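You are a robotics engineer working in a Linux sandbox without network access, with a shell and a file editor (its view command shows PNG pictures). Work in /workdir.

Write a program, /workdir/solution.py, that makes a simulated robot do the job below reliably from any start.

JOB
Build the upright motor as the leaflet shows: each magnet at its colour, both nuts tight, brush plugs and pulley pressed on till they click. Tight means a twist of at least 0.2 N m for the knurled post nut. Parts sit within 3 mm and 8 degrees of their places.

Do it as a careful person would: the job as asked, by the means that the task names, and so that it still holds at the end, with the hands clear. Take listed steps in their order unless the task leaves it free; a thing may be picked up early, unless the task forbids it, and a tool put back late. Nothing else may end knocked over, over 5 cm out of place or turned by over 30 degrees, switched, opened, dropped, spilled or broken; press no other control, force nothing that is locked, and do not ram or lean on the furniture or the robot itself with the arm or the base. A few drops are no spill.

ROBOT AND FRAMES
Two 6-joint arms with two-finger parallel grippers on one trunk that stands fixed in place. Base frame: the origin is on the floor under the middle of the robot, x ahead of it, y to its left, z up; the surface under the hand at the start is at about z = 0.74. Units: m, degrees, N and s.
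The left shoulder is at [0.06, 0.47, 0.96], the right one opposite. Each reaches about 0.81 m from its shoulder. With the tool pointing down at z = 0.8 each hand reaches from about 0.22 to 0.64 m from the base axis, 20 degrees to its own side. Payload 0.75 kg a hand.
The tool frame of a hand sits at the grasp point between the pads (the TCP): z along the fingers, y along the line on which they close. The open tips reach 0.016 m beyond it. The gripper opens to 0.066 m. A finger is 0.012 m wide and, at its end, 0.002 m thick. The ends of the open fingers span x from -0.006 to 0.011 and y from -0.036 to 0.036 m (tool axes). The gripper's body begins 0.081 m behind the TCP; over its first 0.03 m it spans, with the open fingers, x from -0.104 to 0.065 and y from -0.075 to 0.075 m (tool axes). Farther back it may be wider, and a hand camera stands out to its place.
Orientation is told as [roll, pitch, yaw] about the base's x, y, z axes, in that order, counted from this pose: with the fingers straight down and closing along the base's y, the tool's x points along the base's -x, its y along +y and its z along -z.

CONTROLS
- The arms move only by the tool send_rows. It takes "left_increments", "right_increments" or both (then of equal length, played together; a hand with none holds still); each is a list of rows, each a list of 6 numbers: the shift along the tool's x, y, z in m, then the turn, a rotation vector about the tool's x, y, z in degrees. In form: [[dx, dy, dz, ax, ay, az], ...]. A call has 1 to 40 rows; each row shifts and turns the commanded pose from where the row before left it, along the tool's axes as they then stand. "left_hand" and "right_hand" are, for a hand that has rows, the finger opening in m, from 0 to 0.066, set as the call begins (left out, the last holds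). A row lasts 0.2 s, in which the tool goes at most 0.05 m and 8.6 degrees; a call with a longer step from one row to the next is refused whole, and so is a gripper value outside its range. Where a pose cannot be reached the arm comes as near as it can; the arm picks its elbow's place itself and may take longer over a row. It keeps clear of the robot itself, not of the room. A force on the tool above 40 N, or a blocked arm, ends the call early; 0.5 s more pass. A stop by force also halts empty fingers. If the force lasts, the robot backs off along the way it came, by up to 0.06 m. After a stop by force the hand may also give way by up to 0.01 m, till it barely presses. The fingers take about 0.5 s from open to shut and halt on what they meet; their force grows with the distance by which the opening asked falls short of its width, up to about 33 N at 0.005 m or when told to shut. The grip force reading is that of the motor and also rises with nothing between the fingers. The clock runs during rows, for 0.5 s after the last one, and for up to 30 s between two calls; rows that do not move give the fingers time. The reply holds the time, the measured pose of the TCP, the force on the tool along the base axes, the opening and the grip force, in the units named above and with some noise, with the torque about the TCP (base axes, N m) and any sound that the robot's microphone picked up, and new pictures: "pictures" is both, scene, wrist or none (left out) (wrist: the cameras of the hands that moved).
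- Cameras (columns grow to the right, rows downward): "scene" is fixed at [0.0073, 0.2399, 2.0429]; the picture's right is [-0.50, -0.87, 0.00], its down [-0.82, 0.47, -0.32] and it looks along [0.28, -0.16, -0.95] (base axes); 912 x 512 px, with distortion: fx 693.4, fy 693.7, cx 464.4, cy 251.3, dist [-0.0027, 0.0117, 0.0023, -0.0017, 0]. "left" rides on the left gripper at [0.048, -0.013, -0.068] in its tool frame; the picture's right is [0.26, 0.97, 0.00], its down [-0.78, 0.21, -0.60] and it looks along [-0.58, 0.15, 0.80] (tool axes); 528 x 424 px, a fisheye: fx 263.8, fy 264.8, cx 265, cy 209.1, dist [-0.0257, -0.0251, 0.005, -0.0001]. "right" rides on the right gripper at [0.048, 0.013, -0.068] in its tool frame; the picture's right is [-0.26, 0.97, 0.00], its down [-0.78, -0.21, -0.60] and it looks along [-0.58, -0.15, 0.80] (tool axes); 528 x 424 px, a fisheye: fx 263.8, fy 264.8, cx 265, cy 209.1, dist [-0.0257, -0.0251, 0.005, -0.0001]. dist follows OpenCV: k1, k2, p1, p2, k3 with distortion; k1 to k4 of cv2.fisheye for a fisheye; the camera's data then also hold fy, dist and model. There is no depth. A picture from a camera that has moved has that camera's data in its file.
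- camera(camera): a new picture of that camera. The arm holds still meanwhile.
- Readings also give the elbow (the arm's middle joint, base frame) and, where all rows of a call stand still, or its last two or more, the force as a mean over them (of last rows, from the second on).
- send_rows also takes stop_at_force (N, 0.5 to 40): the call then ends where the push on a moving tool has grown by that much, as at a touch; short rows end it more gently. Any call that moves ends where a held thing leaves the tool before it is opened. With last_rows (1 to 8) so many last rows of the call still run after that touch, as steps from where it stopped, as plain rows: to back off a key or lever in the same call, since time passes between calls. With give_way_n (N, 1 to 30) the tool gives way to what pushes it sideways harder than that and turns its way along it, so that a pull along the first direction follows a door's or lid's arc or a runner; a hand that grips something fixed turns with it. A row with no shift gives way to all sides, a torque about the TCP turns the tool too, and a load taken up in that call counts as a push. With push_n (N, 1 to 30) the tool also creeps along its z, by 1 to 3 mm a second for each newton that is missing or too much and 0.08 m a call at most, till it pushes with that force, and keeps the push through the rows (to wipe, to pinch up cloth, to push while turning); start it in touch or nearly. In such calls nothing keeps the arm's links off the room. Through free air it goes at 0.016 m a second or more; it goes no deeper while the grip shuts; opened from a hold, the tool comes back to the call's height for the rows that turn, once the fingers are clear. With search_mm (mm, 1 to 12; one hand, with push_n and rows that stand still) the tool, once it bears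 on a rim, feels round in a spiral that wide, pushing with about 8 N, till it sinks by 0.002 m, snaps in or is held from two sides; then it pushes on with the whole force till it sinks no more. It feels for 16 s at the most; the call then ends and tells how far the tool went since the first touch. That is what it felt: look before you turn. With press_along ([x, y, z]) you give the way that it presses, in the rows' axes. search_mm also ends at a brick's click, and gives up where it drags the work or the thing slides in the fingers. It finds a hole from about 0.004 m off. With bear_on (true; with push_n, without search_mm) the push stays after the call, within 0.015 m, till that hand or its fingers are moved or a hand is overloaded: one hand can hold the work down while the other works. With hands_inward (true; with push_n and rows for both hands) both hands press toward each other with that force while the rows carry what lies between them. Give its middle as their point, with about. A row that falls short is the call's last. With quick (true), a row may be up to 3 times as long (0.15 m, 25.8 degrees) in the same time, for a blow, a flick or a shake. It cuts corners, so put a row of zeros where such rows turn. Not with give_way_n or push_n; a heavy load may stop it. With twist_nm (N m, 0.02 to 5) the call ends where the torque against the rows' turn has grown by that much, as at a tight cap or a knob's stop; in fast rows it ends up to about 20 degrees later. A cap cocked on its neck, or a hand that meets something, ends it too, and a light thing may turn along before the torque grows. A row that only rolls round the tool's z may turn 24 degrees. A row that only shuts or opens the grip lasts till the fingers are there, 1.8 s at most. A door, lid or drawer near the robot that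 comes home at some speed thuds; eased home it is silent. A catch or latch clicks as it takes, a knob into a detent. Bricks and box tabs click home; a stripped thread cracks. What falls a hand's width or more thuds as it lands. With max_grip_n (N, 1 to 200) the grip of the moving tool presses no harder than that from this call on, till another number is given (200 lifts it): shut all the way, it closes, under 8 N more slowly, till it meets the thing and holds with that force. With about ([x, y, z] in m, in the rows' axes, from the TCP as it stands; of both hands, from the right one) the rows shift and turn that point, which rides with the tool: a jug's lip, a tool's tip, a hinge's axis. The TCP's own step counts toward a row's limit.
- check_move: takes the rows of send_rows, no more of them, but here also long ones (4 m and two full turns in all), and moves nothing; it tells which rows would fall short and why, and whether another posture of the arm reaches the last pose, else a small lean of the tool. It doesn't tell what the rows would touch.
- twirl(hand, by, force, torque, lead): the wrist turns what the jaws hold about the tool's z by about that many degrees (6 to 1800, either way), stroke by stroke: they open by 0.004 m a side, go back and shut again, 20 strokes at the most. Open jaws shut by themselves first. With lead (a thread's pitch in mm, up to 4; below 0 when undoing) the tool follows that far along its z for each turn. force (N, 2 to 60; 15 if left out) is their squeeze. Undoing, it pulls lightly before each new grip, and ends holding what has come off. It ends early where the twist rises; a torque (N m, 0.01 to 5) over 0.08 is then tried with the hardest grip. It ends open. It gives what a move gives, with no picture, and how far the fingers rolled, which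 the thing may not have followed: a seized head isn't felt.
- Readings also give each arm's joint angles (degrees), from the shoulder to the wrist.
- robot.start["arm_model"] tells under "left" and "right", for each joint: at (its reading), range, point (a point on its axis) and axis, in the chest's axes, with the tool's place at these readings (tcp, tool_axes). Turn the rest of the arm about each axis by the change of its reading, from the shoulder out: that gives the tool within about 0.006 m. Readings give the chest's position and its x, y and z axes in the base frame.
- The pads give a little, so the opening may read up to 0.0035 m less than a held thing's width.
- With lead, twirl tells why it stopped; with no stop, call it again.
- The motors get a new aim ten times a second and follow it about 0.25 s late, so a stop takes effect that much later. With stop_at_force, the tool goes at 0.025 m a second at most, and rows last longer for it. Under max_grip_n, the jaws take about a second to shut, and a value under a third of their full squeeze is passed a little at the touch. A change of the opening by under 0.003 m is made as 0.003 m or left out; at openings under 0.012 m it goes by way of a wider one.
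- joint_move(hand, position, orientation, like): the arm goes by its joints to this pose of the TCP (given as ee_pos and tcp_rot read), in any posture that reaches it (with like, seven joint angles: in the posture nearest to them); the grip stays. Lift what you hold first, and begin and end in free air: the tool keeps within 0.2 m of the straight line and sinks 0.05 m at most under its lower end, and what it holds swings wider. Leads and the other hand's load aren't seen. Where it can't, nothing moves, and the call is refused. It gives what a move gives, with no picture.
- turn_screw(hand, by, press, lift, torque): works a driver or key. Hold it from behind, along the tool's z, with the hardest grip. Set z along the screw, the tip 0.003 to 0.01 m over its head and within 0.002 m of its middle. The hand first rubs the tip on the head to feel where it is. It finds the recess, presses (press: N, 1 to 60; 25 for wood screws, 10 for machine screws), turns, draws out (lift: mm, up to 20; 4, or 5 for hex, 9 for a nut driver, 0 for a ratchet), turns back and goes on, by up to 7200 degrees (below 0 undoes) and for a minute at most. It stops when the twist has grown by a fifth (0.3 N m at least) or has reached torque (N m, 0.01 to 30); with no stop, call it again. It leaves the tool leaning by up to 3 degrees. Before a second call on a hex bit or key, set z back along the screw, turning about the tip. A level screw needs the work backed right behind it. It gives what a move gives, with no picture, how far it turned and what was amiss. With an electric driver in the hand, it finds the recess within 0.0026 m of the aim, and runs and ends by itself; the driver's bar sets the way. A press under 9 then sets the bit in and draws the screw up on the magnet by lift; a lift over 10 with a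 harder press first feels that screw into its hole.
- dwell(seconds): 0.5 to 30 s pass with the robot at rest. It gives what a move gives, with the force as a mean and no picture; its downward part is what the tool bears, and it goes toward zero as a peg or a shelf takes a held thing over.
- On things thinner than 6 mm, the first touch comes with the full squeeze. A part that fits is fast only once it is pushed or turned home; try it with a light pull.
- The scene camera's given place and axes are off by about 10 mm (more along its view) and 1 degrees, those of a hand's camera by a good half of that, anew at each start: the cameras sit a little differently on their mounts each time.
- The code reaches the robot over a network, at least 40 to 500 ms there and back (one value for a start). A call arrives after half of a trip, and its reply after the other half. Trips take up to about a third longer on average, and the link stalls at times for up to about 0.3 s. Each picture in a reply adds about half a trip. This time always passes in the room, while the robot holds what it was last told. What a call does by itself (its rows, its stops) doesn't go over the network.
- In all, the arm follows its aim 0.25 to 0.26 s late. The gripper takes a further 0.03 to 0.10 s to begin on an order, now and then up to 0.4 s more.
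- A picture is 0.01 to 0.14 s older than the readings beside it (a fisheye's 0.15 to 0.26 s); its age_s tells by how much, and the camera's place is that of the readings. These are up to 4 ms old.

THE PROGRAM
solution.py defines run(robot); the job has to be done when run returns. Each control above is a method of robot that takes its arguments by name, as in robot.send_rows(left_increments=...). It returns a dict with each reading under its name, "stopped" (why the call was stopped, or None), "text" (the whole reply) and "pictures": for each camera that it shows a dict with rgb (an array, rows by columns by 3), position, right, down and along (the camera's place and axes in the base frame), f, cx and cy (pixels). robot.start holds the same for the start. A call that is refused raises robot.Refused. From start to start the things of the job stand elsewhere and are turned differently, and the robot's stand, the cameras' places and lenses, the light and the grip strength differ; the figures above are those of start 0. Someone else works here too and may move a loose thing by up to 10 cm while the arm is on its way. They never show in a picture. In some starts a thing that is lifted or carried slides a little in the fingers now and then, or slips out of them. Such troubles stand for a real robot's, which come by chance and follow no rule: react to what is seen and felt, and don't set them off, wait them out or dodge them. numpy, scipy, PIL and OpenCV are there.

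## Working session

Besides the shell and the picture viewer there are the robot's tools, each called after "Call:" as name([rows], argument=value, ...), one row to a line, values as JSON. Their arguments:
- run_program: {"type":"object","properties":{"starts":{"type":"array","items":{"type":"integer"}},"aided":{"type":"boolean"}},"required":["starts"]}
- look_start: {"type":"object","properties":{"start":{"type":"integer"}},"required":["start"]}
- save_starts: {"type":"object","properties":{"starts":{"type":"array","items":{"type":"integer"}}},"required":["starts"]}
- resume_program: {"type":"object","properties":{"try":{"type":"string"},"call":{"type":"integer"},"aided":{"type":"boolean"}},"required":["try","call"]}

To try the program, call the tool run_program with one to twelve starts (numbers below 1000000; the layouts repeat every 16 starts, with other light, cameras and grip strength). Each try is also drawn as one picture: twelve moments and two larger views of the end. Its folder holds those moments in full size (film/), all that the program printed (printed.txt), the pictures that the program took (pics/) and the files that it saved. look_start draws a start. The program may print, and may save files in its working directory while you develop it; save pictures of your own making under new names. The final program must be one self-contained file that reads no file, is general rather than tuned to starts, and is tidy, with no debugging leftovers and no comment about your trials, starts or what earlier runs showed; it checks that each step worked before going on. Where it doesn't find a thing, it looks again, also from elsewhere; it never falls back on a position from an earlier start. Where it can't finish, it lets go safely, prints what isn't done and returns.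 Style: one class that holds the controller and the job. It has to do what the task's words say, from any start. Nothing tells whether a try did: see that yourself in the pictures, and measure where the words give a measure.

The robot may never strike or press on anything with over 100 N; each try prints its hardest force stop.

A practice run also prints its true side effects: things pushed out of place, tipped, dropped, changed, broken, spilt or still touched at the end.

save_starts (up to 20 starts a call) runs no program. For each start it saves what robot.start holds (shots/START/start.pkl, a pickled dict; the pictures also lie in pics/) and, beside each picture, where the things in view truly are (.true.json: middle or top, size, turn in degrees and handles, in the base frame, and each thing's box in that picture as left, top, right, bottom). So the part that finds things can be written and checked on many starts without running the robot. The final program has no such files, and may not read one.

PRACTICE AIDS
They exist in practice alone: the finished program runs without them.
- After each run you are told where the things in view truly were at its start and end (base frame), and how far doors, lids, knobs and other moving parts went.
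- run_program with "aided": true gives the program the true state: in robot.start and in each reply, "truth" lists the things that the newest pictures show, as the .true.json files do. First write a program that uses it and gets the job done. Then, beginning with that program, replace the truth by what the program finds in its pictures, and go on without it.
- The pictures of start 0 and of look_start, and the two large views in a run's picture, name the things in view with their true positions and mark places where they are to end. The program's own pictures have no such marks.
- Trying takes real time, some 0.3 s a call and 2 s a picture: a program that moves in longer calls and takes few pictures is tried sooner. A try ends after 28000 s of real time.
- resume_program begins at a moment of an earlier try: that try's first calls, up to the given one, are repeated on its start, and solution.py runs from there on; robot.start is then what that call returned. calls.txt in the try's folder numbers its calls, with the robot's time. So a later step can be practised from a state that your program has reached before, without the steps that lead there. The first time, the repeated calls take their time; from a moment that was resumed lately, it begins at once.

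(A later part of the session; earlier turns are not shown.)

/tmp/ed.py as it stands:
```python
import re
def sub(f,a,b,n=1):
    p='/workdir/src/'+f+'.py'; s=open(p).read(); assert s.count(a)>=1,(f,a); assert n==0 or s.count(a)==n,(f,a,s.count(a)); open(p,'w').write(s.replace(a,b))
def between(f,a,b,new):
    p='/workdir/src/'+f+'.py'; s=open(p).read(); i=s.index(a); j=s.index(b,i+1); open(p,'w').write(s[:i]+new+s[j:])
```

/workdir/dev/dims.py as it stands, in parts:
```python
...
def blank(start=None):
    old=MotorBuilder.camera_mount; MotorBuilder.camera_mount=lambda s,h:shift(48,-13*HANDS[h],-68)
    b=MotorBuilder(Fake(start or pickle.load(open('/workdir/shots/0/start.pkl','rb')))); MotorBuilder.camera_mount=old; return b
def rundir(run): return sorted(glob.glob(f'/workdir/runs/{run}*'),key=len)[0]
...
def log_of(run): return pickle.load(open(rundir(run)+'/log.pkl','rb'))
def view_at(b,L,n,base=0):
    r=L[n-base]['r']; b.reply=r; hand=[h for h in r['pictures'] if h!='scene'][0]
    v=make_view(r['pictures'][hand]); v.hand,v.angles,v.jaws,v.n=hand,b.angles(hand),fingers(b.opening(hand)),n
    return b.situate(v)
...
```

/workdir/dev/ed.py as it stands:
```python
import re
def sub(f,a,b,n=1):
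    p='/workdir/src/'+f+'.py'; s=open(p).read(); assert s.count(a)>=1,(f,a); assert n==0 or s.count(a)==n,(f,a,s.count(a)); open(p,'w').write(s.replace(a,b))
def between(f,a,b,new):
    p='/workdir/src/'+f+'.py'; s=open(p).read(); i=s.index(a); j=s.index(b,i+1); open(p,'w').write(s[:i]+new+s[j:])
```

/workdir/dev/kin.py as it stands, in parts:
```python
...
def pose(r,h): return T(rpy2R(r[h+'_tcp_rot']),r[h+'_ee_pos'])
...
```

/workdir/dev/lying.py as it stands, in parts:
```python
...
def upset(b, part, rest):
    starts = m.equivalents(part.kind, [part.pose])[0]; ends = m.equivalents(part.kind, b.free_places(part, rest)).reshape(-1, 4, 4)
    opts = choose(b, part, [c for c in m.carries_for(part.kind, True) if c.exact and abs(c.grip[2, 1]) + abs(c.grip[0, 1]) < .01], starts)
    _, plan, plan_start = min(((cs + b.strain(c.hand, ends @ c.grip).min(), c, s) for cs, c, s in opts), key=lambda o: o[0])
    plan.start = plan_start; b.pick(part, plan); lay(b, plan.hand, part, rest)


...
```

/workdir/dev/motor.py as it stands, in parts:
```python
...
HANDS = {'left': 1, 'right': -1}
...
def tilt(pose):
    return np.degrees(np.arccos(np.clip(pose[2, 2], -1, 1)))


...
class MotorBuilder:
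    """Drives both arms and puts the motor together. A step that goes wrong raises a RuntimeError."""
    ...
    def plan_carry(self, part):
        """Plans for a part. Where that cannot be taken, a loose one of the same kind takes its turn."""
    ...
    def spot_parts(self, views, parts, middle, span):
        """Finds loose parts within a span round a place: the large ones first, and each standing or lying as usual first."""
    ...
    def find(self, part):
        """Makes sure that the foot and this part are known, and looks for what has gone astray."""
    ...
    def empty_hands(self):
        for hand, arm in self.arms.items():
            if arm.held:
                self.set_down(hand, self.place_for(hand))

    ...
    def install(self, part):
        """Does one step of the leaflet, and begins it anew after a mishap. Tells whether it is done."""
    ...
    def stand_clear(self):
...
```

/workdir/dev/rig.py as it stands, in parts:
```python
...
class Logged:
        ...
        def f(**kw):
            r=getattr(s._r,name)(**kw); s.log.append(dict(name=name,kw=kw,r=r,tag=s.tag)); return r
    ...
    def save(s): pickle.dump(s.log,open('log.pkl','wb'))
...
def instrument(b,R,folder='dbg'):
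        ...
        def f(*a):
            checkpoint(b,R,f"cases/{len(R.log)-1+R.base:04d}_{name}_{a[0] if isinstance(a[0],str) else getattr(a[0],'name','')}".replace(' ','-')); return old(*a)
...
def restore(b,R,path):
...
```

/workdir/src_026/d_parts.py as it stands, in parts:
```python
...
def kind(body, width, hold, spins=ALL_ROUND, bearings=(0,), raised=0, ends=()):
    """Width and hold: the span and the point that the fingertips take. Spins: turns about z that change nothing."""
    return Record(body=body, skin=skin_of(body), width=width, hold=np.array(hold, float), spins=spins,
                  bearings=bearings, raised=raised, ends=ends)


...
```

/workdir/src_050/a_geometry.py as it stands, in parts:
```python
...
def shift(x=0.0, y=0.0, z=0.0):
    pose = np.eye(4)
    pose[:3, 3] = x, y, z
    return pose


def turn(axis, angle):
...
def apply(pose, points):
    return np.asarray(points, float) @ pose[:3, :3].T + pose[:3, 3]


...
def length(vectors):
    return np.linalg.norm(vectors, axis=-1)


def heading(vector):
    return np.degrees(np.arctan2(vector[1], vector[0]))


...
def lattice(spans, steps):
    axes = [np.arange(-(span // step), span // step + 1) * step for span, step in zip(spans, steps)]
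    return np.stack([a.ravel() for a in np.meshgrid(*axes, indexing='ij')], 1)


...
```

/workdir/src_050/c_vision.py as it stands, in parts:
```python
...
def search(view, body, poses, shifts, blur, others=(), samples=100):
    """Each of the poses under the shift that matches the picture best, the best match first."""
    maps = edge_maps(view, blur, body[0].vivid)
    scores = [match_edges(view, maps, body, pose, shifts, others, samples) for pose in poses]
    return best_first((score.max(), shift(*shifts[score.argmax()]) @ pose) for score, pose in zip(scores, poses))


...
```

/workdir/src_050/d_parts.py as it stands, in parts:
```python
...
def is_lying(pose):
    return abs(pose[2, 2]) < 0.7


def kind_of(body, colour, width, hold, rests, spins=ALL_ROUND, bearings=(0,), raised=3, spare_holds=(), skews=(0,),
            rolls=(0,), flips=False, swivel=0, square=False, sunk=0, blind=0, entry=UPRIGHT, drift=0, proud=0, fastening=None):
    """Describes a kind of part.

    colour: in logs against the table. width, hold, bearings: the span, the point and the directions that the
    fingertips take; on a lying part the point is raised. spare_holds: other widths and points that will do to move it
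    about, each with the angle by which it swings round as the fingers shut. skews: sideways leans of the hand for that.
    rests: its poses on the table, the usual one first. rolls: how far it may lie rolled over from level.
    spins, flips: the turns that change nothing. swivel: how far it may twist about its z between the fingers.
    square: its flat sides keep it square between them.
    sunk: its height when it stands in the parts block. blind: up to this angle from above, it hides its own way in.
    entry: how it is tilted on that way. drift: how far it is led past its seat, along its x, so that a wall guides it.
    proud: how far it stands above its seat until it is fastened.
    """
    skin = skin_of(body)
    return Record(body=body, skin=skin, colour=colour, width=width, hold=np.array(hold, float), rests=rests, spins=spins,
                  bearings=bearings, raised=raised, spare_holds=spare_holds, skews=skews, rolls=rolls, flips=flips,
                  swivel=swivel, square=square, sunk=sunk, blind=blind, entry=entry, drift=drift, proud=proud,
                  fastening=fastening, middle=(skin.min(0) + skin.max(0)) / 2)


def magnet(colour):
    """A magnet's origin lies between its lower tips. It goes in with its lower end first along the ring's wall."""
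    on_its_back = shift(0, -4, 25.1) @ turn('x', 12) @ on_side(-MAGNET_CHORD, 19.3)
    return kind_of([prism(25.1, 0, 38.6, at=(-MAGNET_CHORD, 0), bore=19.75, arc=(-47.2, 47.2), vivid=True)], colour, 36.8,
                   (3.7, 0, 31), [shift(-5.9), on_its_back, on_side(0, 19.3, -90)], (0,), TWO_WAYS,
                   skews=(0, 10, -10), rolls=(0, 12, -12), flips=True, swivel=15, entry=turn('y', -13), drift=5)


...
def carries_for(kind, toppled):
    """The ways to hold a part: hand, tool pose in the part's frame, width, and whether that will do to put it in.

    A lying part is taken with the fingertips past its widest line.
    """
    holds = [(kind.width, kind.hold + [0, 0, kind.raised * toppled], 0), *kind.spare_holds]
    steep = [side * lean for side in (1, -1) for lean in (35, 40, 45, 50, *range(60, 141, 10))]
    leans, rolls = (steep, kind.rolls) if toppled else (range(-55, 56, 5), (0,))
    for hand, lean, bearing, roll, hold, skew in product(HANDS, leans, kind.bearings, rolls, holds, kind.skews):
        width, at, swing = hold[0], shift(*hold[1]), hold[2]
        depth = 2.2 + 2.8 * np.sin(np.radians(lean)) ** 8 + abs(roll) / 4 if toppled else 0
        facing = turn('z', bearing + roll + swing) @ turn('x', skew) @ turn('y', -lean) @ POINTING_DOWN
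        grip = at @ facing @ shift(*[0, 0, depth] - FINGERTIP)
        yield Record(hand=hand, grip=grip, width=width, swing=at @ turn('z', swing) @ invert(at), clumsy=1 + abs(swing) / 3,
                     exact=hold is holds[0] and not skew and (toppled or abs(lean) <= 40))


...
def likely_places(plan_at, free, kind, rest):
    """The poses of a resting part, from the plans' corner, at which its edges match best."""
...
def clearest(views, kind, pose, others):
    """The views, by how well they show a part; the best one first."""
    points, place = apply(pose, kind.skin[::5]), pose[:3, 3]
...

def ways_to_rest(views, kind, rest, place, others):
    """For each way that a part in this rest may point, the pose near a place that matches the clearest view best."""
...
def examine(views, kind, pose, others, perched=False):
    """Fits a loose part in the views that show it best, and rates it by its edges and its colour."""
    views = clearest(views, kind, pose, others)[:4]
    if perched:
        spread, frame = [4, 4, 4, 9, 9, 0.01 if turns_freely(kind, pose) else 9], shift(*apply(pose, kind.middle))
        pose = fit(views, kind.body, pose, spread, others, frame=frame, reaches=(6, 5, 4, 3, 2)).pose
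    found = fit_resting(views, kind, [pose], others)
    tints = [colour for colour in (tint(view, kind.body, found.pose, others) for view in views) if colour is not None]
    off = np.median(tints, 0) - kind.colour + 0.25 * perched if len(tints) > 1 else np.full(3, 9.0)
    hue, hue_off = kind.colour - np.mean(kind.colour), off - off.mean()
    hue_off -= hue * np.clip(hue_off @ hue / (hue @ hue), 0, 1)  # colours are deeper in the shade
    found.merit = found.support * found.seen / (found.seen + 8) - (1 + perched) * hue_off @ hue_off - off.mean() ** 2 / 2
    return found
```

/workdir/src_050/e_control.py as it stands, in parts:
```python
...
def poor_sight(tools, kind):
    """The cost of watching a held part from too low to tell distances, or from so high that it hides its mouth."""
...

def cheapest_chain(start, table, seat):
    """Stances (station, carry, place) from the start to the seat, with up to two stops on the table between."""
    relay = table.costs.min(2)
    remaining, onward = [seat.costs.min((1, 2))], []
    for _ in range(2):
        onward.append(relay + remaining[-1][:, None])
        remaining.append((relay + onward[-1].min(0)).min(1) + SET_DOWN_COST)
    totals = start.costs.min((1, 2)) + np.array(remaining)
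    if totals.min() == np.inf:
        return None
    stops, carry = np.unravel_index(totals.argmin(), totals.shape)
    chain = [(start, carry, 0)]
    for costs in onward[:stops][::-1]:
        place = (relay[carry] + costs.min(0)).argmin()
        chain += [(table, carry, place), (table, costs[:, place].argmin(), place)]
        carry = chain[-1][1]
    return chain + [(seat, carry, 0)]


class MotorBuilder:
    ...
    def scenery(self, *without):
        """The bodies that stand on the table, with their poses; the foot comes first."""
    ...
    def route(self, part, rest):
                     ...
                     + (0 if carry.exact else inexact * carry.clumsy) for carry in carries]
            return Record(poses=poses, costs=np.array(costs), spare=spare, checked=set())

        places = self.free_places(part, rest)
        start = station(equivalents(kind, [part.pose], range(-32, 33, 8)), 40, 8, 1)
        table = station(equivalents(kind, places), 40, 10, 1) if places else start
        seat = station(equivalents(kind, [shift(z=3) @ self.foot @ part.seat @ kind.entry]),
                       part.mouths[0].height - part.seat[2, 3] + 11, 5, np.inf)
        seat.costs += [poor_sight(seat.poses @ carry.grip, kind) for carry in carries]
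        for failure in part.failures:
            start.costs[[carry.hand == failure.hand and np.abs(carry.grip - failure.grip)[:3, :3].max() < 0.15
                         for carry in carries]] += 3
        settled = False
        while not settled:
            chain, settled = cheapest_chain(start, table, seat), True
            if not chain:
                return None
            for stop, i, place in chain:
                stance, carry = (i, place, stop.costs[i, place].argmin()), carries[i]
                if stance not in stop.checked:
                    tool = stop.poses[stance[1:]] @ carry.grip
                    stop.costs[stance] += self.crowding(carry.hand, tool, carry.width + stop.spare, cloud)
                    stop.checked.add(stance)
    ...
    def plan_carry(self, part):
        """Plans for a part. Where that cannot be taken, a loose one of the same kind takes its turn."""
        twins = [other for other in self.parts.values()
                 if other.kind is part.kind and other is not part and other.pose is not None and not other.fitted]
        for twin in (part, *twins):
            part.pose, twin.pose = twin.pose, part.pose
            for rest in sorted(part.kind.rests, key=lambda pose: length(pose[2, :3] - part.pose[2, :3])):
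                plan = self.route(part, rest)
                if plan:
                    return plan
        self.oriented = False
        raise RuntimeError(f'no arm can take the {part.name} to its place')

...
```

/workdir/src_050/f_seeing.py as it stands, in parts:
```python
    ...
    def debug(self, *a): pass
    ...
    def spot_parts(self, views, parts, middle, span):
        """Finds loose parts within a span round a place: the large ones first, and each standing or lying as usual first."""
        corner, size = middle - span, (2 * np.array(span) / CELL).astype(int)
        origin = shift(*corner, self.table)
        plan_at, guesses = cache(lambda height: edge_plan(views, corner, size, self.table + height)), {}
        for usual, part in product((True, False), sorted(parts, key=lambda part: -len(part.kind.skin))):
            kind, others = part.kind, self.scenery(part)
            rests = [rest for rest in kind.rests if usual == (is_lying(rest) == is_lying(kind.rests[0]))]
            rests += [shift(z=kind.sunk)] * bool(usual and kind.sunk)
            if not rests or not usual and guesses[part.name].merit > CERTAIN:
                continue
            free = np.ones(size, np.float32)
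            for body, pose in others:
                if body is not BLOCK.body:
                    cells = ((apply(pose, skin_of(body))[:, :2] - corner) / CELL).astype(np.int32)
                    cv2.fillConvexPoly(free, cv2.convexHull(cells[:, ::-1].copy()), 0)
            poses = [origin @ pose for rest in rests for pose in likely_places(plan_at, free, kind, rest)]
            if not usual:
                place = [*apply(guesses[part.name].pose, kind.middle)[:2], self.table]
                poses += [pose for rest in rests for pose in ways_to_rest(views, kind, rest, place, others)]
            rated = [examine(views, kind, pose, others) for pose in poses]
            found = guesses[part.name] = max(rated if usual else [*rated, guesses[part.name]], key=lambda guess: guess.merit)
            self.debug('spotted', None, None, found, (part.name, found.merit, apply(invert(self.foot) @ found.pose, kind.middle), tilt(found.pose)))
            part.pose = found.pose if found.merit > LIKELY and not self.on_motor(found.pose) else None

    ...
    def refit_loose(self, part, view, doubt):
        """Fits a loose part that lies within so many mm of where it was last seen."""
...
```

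```bash
cd /workdir && cat > dev/lyrest.py <<'EOF'
"""offline: which lying rest do far and close views favour"""
from dims import *
def hyps(kind,pose):
    mid=apply(pose,kind.middle); ax=pose[:3,2]; out=[]
    for name,rest,sg in (('B+',kind.rests[1],1),('B-',kind.rests[1],-1),('A',kind.rests[2],1)):
        P=turn('z',heading(sg*ax[:2])-heading(rest[:2,2]))@rest
        out.append((name,shift(*(mid-apply(P,kind.middle))[:2],b.table)@P))
    return out
for run in sys.argv[1:]:
    L=log_of(run); lines=open(rundir(run)+'/debug.txt').read().split('\n')
    for k,line in enumerate(lines):
        if ' TRY ' not in line: continue
        n=int(line.split()[0]); name=' '.join(line.split()[2:4])
        T=[t for l in L[max(n-8,0):n+1] for t in l['r'].get('truth',[]) if name in t['name']]
        true='A' if T and T[-1]['foot_top_z'][0]>.7385 else 'B'
        fs=[f for f in sorted(glob.glob(rundir(run)+'/cases/*confirm*magnet*')) if n<int(os.path.basename(f)[:4])<n+9]
        if not fs: continue
        b=blank(); restore(b,b.robot,fs[0]); part=b.parts[name]; kind=part.kind; others=b.scenery(part)
        far=[view_at(b,L,i) for i in [i for i in range(n+1) if L[i]['r'].get('pictures')][-4:]]
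        near=view_at(b,L,int(os.path.basename(fs[0])[:4])); H=hyps(kind,part.pose); o=[]
        for h,P in H:
            v=clearest(far,kind,P,others)[0]; f=examine(far,kind,search(v,kind.body,[P],lattice((5,5,0),(.5,.5,1)),1.2,others)[0],others)
            part.pose=P; g=b.refit_loose(part,near,6)
            o.append(f"{h} far {f.support:.2f}/{f.seen:3.0f} near {g.support:.2f}/{g.seen:3.0f}")
        print(run[-3:],n,name[0],true,line.split()[4],' | '.join(o),flush=True)
EOF
(./py dev/lyrest.py 051_start215 051_start208 051_start211 > /tmp/a.txt 2>&1 &  ./py dev/lyrest.py 051_start217 051_start218 051_start223 > /tmp/b.txt 2>&1; wait); cat /tmp/a.txt /tmp/b.txt
```

```text
215 98 r B arch B+ far 0.65/499 near 0.68/181 | B- far 0.32/480 near 0.58/181 | A far 0.67/333 near 0.81/128
215 125 r B back B+ far 0.77/483 near 0.96/178 | B- far 0.48/508 near 0.60/176 | A far 0.55/339 near 0.85/119
215 151 r B back B+ far 0.70/476 near 0.81/180 | B- far 0.44/471 near 0.42/183 | A far 0.51/338 near 0.67/130
215 171 r B back B+ far 0.67/455 near 0.95/183 | B- far 0.40/441 near 0.46/181 | A far 0.56/314 near 0.65/131
215 191 r B back B+ far 0.35/465 near 0.42/177 | B- far 0.57/470 near 0.69/184 | A far 0.51/336 near 0.48/128
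215 212 r B back B+ far 0.69/471 near 0.96/182 | B- far 0.44/468 near 0.49/183 | A far 0.49/334 near 0.66/131
215 241 r B arch B+ far 0.47/473 near 0.37/180 | B- far 0.62/460 near 0.70/183 | A far 0.54/332 near 0.61/131
215 286 b A arch B+ far 0.45/437 near 0.48/157 | B- far 0.49/468 near 0.46/160 | A far 0.91/305 near 0.99/106
215 312 b A arch B+ far 0.45/468 near 0.48/157 | B- far 0.50/449 near 0.46/160 | A far 0.90/317 near 0.97/106
208 74 b A arch B+ far 0.45/494 near 0.55/182 | B- far 0.45/518 near 0.54/180 | A far 0.92/346 near 0.98/129
208 104 b A arch B+ far 0.45/479 near 0.57/182 | B- far 0.44/504 near 0.57/180 | A far 0.89/334 near 0.97/129
211 131 r B back B+ far 0.52/274 near 0.56/182 | B- far 0.78/258 near 0.73/182 | A far 0.61/203 near 0.74/130
211 158 r B back B+ far 0.58/432 near 0.75/181 | B- far 0.42/423 near 0.52/179 | A far 0.52/309 near 0.76/128
211 176 r A arch B+ far 0.38/465 near 0.55/183 | B- far 0.42/467 near 0.55/180 | A far 0.83/325 near 0.98/130
211 202 r A arch B+ far 0.45/477 near 0.58/183 | B- far 0.48/465 near 0.58/181 | A far 0.80/330 near 0.99/130
211 228 r A arch B+ far 0.46/481 near 0.58/183 | B- far 0.48/465 near 0.60/181 | A far 0.79/330 near 0.99/130
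211 253 r A arch B+ far 0.42/459 near 0.58/183 | B- far 0.47/456 near 0.58/180 | A far 0.74/321 near 0.99/130
211 277 r A arch B+ far 0.44/462 near 0.57/183 | B- far 0.43/454 near 0.59/180 | A far 0.82/322 near 0.98/130
211 302 r A arch B+ far 0.44/447 near 0.51/184 | B- far 0.46/456 near 0.54/180 | A far 0.82/319 near 0.98/129
211 372 b A arch B+ far 0.48/487 near 0.57/183 | B- far 0.49/465 near 0.58/181 | A far 0.89/323 near 0.99/130
217 75 r B back B+ far 0.76/444 near 0.91/158 | B- far 0.46/468 near 0.46/155 | A far 0.58/310 near 0.73/104
217 96 r B back B+ far 0.69/461 near 0.94/182 | B- far 0.34/436 near 0.57/176 | A far 0.62/306 near 0.65/127
217 115 r B back B+ far 0.43/474 near 0.00/182 | B- far 0.76/463 near 0.00/180 | A far 0.54/317 near 0.00/129
217 126 r B back B+ far 0.45/469 near 0.45/182 | B- far 0.84/440 near 0.70/180 | A far 0.55/324 near 0.69/129
217 144 r B back B+ far 0.67/469 near 0.92/183 | B- far 0.41/454 near 0.47/176 | A far 0.67/311 near 0.44/127
217 163 r B back B+ far 0.39/450 near 0.48/179 | B- far 0.68/483 near 0.79/181 | A far 0.62/326 near 0.70/127
217 184 r B back B+ far 0.72/459 near 0.69/181 | B- far 0.44/483 near 0.44/176 | A far 0.56/321 near 0.65/127
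217 212 r B back B+ far 0.48/454 near 0.39/183 | B- far 0.79/436 near 0.67/180 | A far 0.58/302 near 0.63/129
217 258 b A arch B+ far 0.52/424 near 0.55/181 | B- far 0.49/437 near 0.55/183 | A far 0.89/303 near 0.99/130
217 285 b A arch B+ far 0.42/408 near 0.49/181 | B- far 0.45/403 near 0.47/180 | A far 0.82/296 near 0.91/128
218 73 r B back B+ far 0.44/477 near 0.56/184 | B- far 0.66/502 near 0.74/183 | A far 0.66/338 near 0.81/131
218 90 r B back B+ far 0.73/434 near 0.74/184 | B- far 0.45/465 near 0.38/181 | A far 0.62/322 near 0.55/131
218 109 r B back B+ far 0.41/482 near 0.43/179 | B- far 0.65/511 near 0.87/184 | A far 0.64/338 near 0.50/130
218 133 r B back B+ far 0.68/466 near 0.87/184 | B- far 0.46/498 near 0.47/180 | A far 0.57/320 near 0.59/131
218 161 r B back B+ far 0.62/499 near 0.64/158 | B- far 0.42/476 near 0.55/160 | A far 0.60/331 near 0.81/106
218 187 r B back B+ far 0.54/504 near 0.66/161 | B- far 0.44/499 near 0.50/158 | A far 0.48/348 near 0.73/107
218 217 r B arch B+ far 0.65/501 near 0.77/184 | B- far 0.40/477 near 0.59/184 | A far 0.66/333 near 0.83/132
218 240 r B back B+ far 0.38/531 near 0.38/156 | B- far 0.66/511 near 0.74/161 | A far 0.65/357 near 0.66/106
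223 77 r B back B+ far 0.78/470 near 0.82/157 | B- far 0.51/442 near 0.57/155 | A far 0.68/318 near 0.81/103
223 103 r B back B+ far 0.75/378 near 0.69/179 | B- far 0.48/404 near 0.37/171 | A far 0.59/283 near 0.36/125
223 122 r B back B+ far 0.72/442 near 0.97/181 | B- far 0.55/424 near 0.52/179 | A far 0.67/296 near 0.68/128
223 149 r B back B+ far 0.67/382 near 0.85/181 | B- far 0.46/378 near 0.55/181 | A far 0.57/281 near 0.72/129
223 174 r B back B+ far 0.74/410 near 0.78/157 | B- far 0.48/381 near 0.57/155 | A far 0.69/291 near 0.83/103
223 198 r B back B+ far 0.47/373 near 0.58/169 | B- far 0.80/399 near 0.92/183 | A far 0.72/262 near 0.61/122
223 218 r B arch B+ far 0.78/403 near 0.69/183 | B- far 0.55/429 near 0.38/185 | A far 0.64/287 near 0.51/131
223 233 r B arch B+ far 0.57/455 near 0.53/157 | B- far 0.77/429 near 0.68/156 | A far 0.63/304 near 0.88/104
223 283 b A arch B+ far 0.44/532 near 0.58/184 | B- far 0.46/509 near 0.59/182 | A far 0.91/359 near 0.99/131
223 306 b A arch B+ far 0.45/457 near 0.56/184 | B- far 0.43/457 near 0.58/181 | A far 0.73/327 near 1.00/131
```

```bash
cd /workdir && cat > /tmp/e.py <<'EOF'
from ed import *
sub('d_parts',"rolls=(0,), flips=False,","rocks=0, flips=False,")
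sub('d_parts',"rolls: how far it may lie rolled over from level.","rocks: how far it rolls over with its hollow side up.")
sub('d_parts',"skews=skews, rolls=rolls, flips=flips","skews=skews, rocks=rocks, flips=flips")
sub('d_parts',"rolls=(0, 12, -12), flips=True","rocks=12, flips=True")
sub('d_parts','''    A lying part is taken with the fingertips past its widest line.
''','''    A lying part is taken with the fingertips past its widest line. Where it has rolled over, the hand follows it
    half way and touches its low side first.
''')
sub('d_parts',"(steep, kind.rolls) if toppled","(steep, sorted({0, kind.rocks / 2, -kind.rocks / 2})) if toppled")
sub('d_parts',"width, at, swing = hold[0], shift(*hold[1]), hold[2]","width, at, swing = hold[0], shift(*hold[1]) @ shift(y=-roll / 4), hold[2]")
sub('d_parts',"exact=hold is holds[0] and not skew and (toppled","exact=hold is holds[0] and not (skew or roll) and (toppled")
sub('d_parts','''off.mean() ** 2 / 2
    return found''','''off.mean() ** 2 / 2
    if kind.rocks:  # the edges of a hollow that faces up are faint
        found.merit -= 0.07 * found.pose[2, 0]
    return found''')
sub('f_seeing','''            poses = [origin @ pose for rest in rests for pose in likely_places(plan_at, free, kind, rest)]
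            if not usual:
                place = [*apply(guesses[part.name].pose, kind.middle)[:2], self.table]
                poses += [pose for rest in rests for pose in ways_to_rest(views, kind, rest, place, others)]
            rated = [examine(views, kind, pose, others) for pose in poses]
            found = guesses[part.name] = max(rated if usual else [*rated, guesses[part.name]], key=lambda guess: guess.merit)
''','''            rated = [examine(views, kind, origin @ pose, others)
                     for rest in rests for pose in likely_places(plan_at, free, kind, rest)]
            if not usual:
                for guess in (max(rated, key=lambda guess: guess.merit), guesses[part.name]):
                    place = [*apply(guess.pose, kind.middle)[:2], self.table]
                    rated += [guess] + [examine(views, kind, pose, others)
                                        for rest in rests for pose in ways_to_rest(views, kind, rest, place, others)]
            found = guesses[part.name] = max(rated, key=lambda guess: guess.merit)
''')
sub('e_control','''        seat.costs += [poor_sight(''','''        if kind.rocks and is_lying(part.pose):
            slopes = np.degrees([(start.poses @ carry.grip)[..., 2, 1] for carry in carries])
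            start.costs[np.abs(slopes) > kind.rocks * 0.6] = np.inf
        seat.costs += [poor_sight(''')
sub('e_control','''            for rest in sorted(part.kind.rests, key=lambda pose: length(pose[2, :3] - part.pose[2, :3])):
''','''            nearest = sorted(part.kind.rests, key=lambda pose: length(pose[2, :3] - part.pose[2, :3]))
            for rest in part.kind.rests if part.kind.rocks else nearest:
''')
EOF
cd dev && ../py /tmp/e.py 2>&1 || PYTHONPATH=/workdir/dev ../py /tmp/e.py; cd /workdir; cat py; ./build; grep -n "rolls\|rocks" src/*.py; cat dev/drops.py
```

```text
#!/bin/bash
export PYTHONPATH=$PYTHONPATH:/workdir/dev
export OMP_NUM_THREADS=1 OPENBLAS_NUM_THREADS=1
exec python3 "$@"
src/d_parts.py:22:            rocks=0, flips=False, swivel=0, square=False, sunk=0, blind=0, entry=UPRIGHT, drift=0, proud=0, fastening=None):
src/d_parts.py:28:    rests: its poses on the table, the usual one first. rocks: how far it rolls over with its hollow side up.
src/d_parts.py:37:                  bearings=bearings, raised=raised, spare_holds=spare_holds, skews=skews, rocks=rocks, flips=flips,
src/d_parts.py:47:                   skews=(0, 10, -10), rocks=12, flips=True, swivel=15, entry=turn('y', -13), drift=5)
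src/d_parts.py:132:    leans, rolls = (steep, sorted({0, kind.rocks / 2, -kind.rocks / 2})) if toppled else (range(-55, 56, 5), (0,))
src/d_parts.py:133:    for hand, lean, bearing, roll, hold, skew in product(HANDS, leans, kind.bearings, rolls, holds, kind.skews):
src/d_parts.py:235:    if kind.rocks:  # the edges of a hollow that faces up are faint
src/e_control.py:364:        if kind.rocks and is_lying(part.pose):
src/e_control.py:366:            start.costs[np.abs(slopes) > kind.rocks * 0.6] = np.inf
src/e_control.py:396:            for rest in part.kind.rests if part.kind.rocks else nearest:
import sys, traceback
sys.path.insert(0, '/workdir/dev')
from rig import Logged, instrument, np
import motor as m

NAMES = ['ring', 'red magnet', 'blue magnet', 'left nut', 'right nut']
TIP = {'left nut': 'down', 'right nut': 'side', 'red magnet': 'side'}


def upset(b, part):
    """lays a part down another way up by the program's own handling, then forgets where it is"""
    how = TIP[part.name]
    for rest in {'down': [part.kind.rests[1], m.upside_down(13)], 'side': [part.kind.rests[1]], 'side2': [part.kind.rests[1]]}[how]:
        carries = list(m.carries_for(part.kind, True)); places = b.free_places(part, rest); cloud = b.cloud(part)
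        starts = m.equivalents(part.kind, [part.pose], range(-32, 33, 8))[0]; ends = m.equivalents(part.kind, places).reshape(-1, 4, 4); best = (np.inf,)
        for c in carries:
            if not c.exact: continue
            s = b.strain(c.hand, starts @ c.grip); e = b.strain(c.hand, ends @ c.grip)
            if s.min() + e.min() < best[0]:
                (cs, i), (ce, j) = b.easiest(c.hand, starts @ c.grip, part, c.width + 8), b.easiest(c.hand, ends @ c.grip, part, c.width + 8)
                if cs + ce < best[0]: best = (cs + ce, c, starts[i], ends[j])
        if best[0] == np.inf: raise RuntimeError('no way to upset it')
        plan = best[1]; plan.start, plan.end = best[2:]
        b.debug('UPSET', None, None, None, (part.name, best[0]))
        b.pick(part, plan); b.set_down(plan.hand, plan.end); part.failures.clear()
    part.last_seen, part.pose = part.pose, None


def run(robot):
    R = Logged(robot)
    try:
        b = m.MotorBuilder(R); instrument(b, R); b.screw_down = lambda nut: None
        for name in NAMES:
            part = b.parts[name]
            if name in TIP:
                try: b.find(part); upset(b, part)
                except RuntimeError as e: print('upset failed', name, e); b.debug('MISHAP', None, None, None, e)
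            if not b.install(part): print(name, 'FAILED'); part.fitted = False
            else: b.debug('DONE', None, None, None, name)
            if 'nut' in name: part.done = False; part.pose = m.shift(z=5.5) @ part.pose if part.fitted else part.pose
        print('time', R.log[-1]['r']['time_s'], 'calls', len(R.log))
    except Exception:
        traceback.print_exc(file=sys.stdout)
    finally:
        R.save()
```

```bash
cd /workdir && cat > /tmp/e.py <<'EOF'
from ed import *
sub('d_parts','''    leans, rolls = (steep, sorted({0, kind.rocks / 2, -kind.rocks / 2})) if toppled else (range(-55, 56, 5), (0,))
    for hand, lean, bearing, roll, hold, skew in product(HANDS, leans, kind.bearings, rolls, holds, kind.skews):
''','''    rolls = sorted({0, kind.rocks / 2, -kind.rocks / 2})
    turns = (steep, rolls, (0,)) if toppled else (range(-55, 56, 5), (0,), kind.skews)
    for hand, hold, bearing, lean, roll, skew in product(HANDS, holds, kind.bearings, *turns):
''')
EOF
./py /tmp/e.py; ./build; cat > dev/drops3.py <<'EOF'
"""experiment: magnets laid down, then installed by the program"""
import sys, traceback
sys.path.insert(0, '/workdir/dev')
from rig import Logged, instrument, np
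import motor as m
import lying
rng = np.random.default_rng()


def run(robot):
    R = Logged(robot)
    try:
        b = m.MotorBuilder(R); instrument(b, R)
        for name, which in (('ring', 0), ('red magnet', 1), ('blue magnet', 1 + int(rng.random() < .6))):
            part = b.parts[name]
            for _ in range(2 * bool(which)):
                try:
                    b.empty_hands(); b.find(part)
                    if m.tilt(part.pose) < 45: lying.upset(b, part, part.kind.rests[which])
                    b.debug('UPSET', None, None, None, (name, which)); break
                except (RuntimeError, ValueError) as e: b.debug('MISHAP', None, None, None, e)
            if not b.install(part): print(name, 'FAILED'); part.fitted = False
            else: b.debug('DONE', None, None, None, name)
        b.stand_clear()
        print('time', R.log[-1]['r']['time_s'], 'calls', len(R.log))
    except Exception:
        traceback.print_exc(file=sys.stdout)
    finally:
        R.save()
EOF
cat > dev/lyplan.py <<'EOF'
"""offline: spot a lying magnet and plan for it"""
from dims import *
import time
for run in sys.argv[1:]:
    L=log_of(run); lines=open(rundir(run)+'/debug.txt').read().split('\n')
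    for k,line in enumerate(lines):
        if ' TRY ' not in line: continue
        n=int(line.split()[0]); name=' '.join(line.split()[2:4])
        T=[t for l in L[max(n-8,0):n+1] for t in l['r'].get('truth',[]) if name in t['name']]
        true='A' if T and T[-1]['foot_top_z'][0]>.7385 else 'B'
        fs=[f for f in sorted(glob.glob(rundir(run)+'/cases/*confirm*magnet*')) if n<int(os.path.basename(f)[:4])<n+9]
        if not fs or (true=='A' and k%3) or (true=='B' and line.split()[4]=='back' and k%2): continue
        b=blank(); restore(b,b.robot,fs[0]); part=b.parts[name]; P=part.pose; part.pose=None; part.failures=[]
        far=[view_at(b,L,i) for i in [i for i in range(n+1) if L[i]['r'].get('pictures')][-4:]]; out=[]
        b.debug=lambda tag,v,bo,f,info=None: out.append(info)
        t=time.time(); b.spot_parts(far,[part],P[:2,3],(150,150)); t1=time.time()
        if part.pose is None: print(run[-3:],n,true,'not found',out[-1]); continue
        m=out[-1][1]; z=part.pose[2,:2].copy()
        try: plan=b.plan_carry(part); o=(out[-1][1],np.round(out[-1][2:4]),'seat' if plan.seat is not None else round(tilt(plan.end)),'slope',np.degrees((plan.start@plan.grip)[2,1]).round())
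        except RuntimeError as e: o=e
        print(run[-3:],n,true,'->','A' if z[0]>0 else 'B',f'{m:.2f} {t1-t:.0f}s {time.time()-t1:.0f}s',o,flush=True)
EOF
(./py dev/lyplan.py 051_start215 051_start208 051_start211 051_start218 > /tmp/a.txt 2>&1 &  ./py dev/lyplan.py 051_start217 051_start223 > /tmp/b.txt 2>&1; wait); cat /tmp/a.txt /tmp/b.txt
```

```text
215 98 B -> B 0.67 22s 1s ([('r', 4.5), ('r', 3.9), ('r', 1.8), ('r', 2.5)], array([40., 50.]), 0, 'slope', np.float64(6.0))
215 125 B -> B 0.79 22s 0s ([('r', 9.0), ('r', 3.1), ('r', 1.5), ('r', 2.5)], array([50., 40.]), 0, 'slope', np.float64(6.0))
215 151 B -> B 0.74 23s 1s ([('r', 1.4), ('r', 1.6), ('r', 5.5), ('r', 3.9)], array([6., 6.]), 90, 'slope', np.float64(6.0))
215 171 B -> B 0.71 20s 1s ([('r', 1.4), ('r', 1.6), ('r', 5.5), ('r', 3.9)], array([6., 6.]), 90, 'slope', np.float64(6.0))
215 212 B -> B 0.72 21s 1s ([('r', 1.4), ('r', 1.6), ('r', 5.5), ('r', 3.9)], array([6., 6.]), 90, 'slope', np.float64(6.0))
215 241 B -> B 0.66 21s 0s ([('r', 6.2), ('r', 3.4), ('r', 1.8), ('r', 2.5)], array([45., 45.]), 0, 'slope', np.float64(-6.0))
215 286 A -> A 0.78 20s 0s ([('r', 0.7), ('r', 4.4)], array([20., 57.]), 'seat', 'slope', np.float64(0.0))
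215 312 A -> A 0.76 20s 1s ([('r', 1.7), ('r', 3.2)], array([30., 47.]), 'seat', 'slope', np.float64(0.0))
211 158 B -> B 0.61 22s 1s ([('l', 3.1), ('l', 6.7), ('l', 1.6), ('l', 1.4)], array([31., 60.]), 0, 'slope', np.float64(-6.0))
211 202 A -> A 0.68 21s 0s ([('l', 1.9), ('l', 8.8)], array([20., 57.]), 'seat', 'slope', np.float64(0.0))
211 277 A -> A 0.70 21s 1s ([('l', 6.8), ('l', 3.3), ('l', 1.4), ('l', 1.4)], array([45., 45.]), 0, 'slope', np.float64(-6.0))
218 73 B -> B 0.69 24s 1s ([('l', 3.4), ('l', 5.0), ('l', 1.7), ('l', 1.5)], array([40., 50.]), 0, 'slope', np.float64(-6.0))
218 90 B -> B 0.73 22s 0s ([('l', 4.2), ('l', 4.0), ('l', 1.7), ('l', 1.5)], array([40., 50.]), 0, 'slope', np.float64(-6.0))
218 109 B -> B 0.68 22s 1s ([('l', 4.6), ('l', 3.9), ('l', 2.4), ('l', 0.8)], array([40., 50.]), 0, 'slope', np.float64(6.0))
218 187 B -> B 0.59 22s 0s ([('l', 4.4), ('l', 6.1), ('l', 2.4), ('l', 0.8)], array([31., 60.]), 0, 'slope', np.float64(-6.0))
218 217 B -> B 0.69 20s 0s ([('l', 3.3), ('l', 5.0), ('l', 2.4), ('l', 0.8)], array([40., 50.]), 0, 'slope', np.float64(6.0))
217 75 B -> B 0.77 19s 0s ([('l', 3.5), ('l', 4.7), ('r', 2.0), ('r', 3.3)], array([40., 50.]), 0, 'slope', np.float64(6.0))
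217 126 B -> B 0.87 20s 0s ([('l', 3.7), ('l', 4.7), ('r', 2.0), ('r', 3.3)], array([40., 50.]), 0, 'slope', np.float64(6.0))
217 163 B -> B 0.72 22s 0s ([('l', 3.9), ('l', 4.7), ('r', 1.7), ('r', 3.3)], array([40., 50.]), 0, 'slope', np.float64(-6.0))
217 184 B -> B 0.76 23s 0s ([('l', 3.7), ('l', 4.7), ('r', 2.0), ('r', 3.3)], array([40., 50.]), 0, 'slope', np.float64(6.0))
217 258 A -> A 0.75 20s 1s ([('r', 2.1), ('r', 3.1)], array([30., 47.]), 'seat', 'slope', np.float64(0.0))
223 77 B -> B 0.83 20s 0s ([('l', 3.8), ('l', 4.0), ('l', 1.6), ('l', 1.4)], array([40., 50.]), 0, 'slope', np.float64(6.0))
223 103 B -> B 0.76 20s 0s ([('l', 4.0), ('l', 4.0), ('l', 1.6), ('l', 1.4)], array([40., 50.]), 0, 'slope', np.float64(-6.0))
223 122 B -> B 0.75 19s 0s ([('l', 6.0), ('l', 4.0), ('l', 1.6), ('l', 1.4)], array([40., 50.]), 0, 'slope', np.float64(6.0))
223 174 B -> B 0.77 18s 1s ([('l', 8.7), ('l', 4.0), ('l', 1.6), ('l', 1.4)], array([40., 50.]), 0, 'slope', np.float64(6.0))
223 218 B -> B 0.80 21s 0s ([('r', 4.5), ('r', 4.5), ('l', 1.8), ('l', 0.9)], array([40., 50.]), 0, 'slope', np.float64(-6.0))
223 233 B -> B 0.80 21s 1s ([('r', 4.5), ('r', 4.5), ('l', 1.8), ('l', 0.9)], array([40., 50.]), 0, 'slope', np.float64(-6.0))
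223 306 A -> A 0.59 21s 1s ([('l', 0.0), ('l', 0.0), ('r', 2.4), ('r', 2.4)], array([0., 0.]), 90, 'slope', np.float64(-0.0))
```

```bash
cd /workdir && cat > /tmp/e.py <<'EOF'
from ed import *
sub('e_control','''        if kind.rocks and is_lying(part.pose):
            slopes = np.degrees([(start.poses @ carry.grip)[..., 2, 1] for carry in carries])
            start.costs[np.abs(slopes) > kind.rocks * 0.6] = np.inf
''','''        unsteady = kind.rocks > 0 and is_lying(part.pose)  # it is stood up on the table first, if that can be done
        if unsteady:
            slopes = np.abs([(start.poses @ carry.grip)[..., 2, 1] for carry in carries])
            start.costs[np.abs(slopes - abs(part.pose[2, 1]) / 2) > 0.05] = np.inf
''')
sub('e_control',"cheapest_chain(start, table, seat), True","cheapest_chain(start, table, seat, unsteady and not is_lying(rest)), True")
sub('e_control',"def cheapest_chain(start, table, seat):","def cheapest_chain(start, table, seat, must_stop):")
sub('e_control','''    if totals.min() == np.inf:
        return None''','''    if must_stop:
        totals[0] = np.inf
    if totals.min() == np.inf:
        return None''')
EOF
./py /tmp/e.py; ./build; sed -i 's/(true==.A. and k%3) or (true==.B. and line.split()\[4\]==.back. and k%2)/true=="B"/' dev/lyplan.py; (./py dev/lyplan.py 051_start215 051_start208 051_start223 > /tmp/a.txt 2>&1 &  ./py dev/fake.py 6 > /tmp/b.txt 2>&1; wait); cat /tmp/a.txt; tail -5 /tmp/b.txt; cp dev/drops3.py solution.py
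```

```text
215 286 A -> A 0.78 22s 0s ([('l', 2.8), ('l', 3.2), ('r', 1.8), ('r', 1.0)], array([40., 50.]), 0, 'slope', np.float64(-0.0))
215 312 A -> A 0.76 22s 0s ([('l', 1.2), ('l', 5.1), ('r', 1.9), ('r', 1.0)], array([30., 60.]), 0, 'slope', np.float64(0.0))
208 74 A -> A 0.80 21s 1s ([('l', 2.6), ('l', 3.7), ('r', 2.3), ('r', 1.0)], array([40., 50.]), 0, 'slope', np.float64(0.0))
208 104 A -> A 0.76 20s 1s ([('l', 2.6), ('l', 3.7), ('r', 2.3), ('r', 1.0)], array([40., 50.]), 0, 'slope', np.float64(-0.0))
223 283 A -> A 0.78 19s 0s ([('l', 1.9), ('l', 3.9), ('l', 1.7), ('l', 3.3)], array([40., 50.]), 0, 'slope', np.float64(-0.0))
223 306 A -> A 0.59 20s 1s ([('l', 0.0), ('l', 0.0), ('r', 2.4), ('r', 2.4)], array([0., 0.]), 90, 'slope', np.float64(-0.0))
The motor is built.
time 949.2000000000016 calls 389
calls 388 time 949 /tmp/tmpji7kr7fn
```

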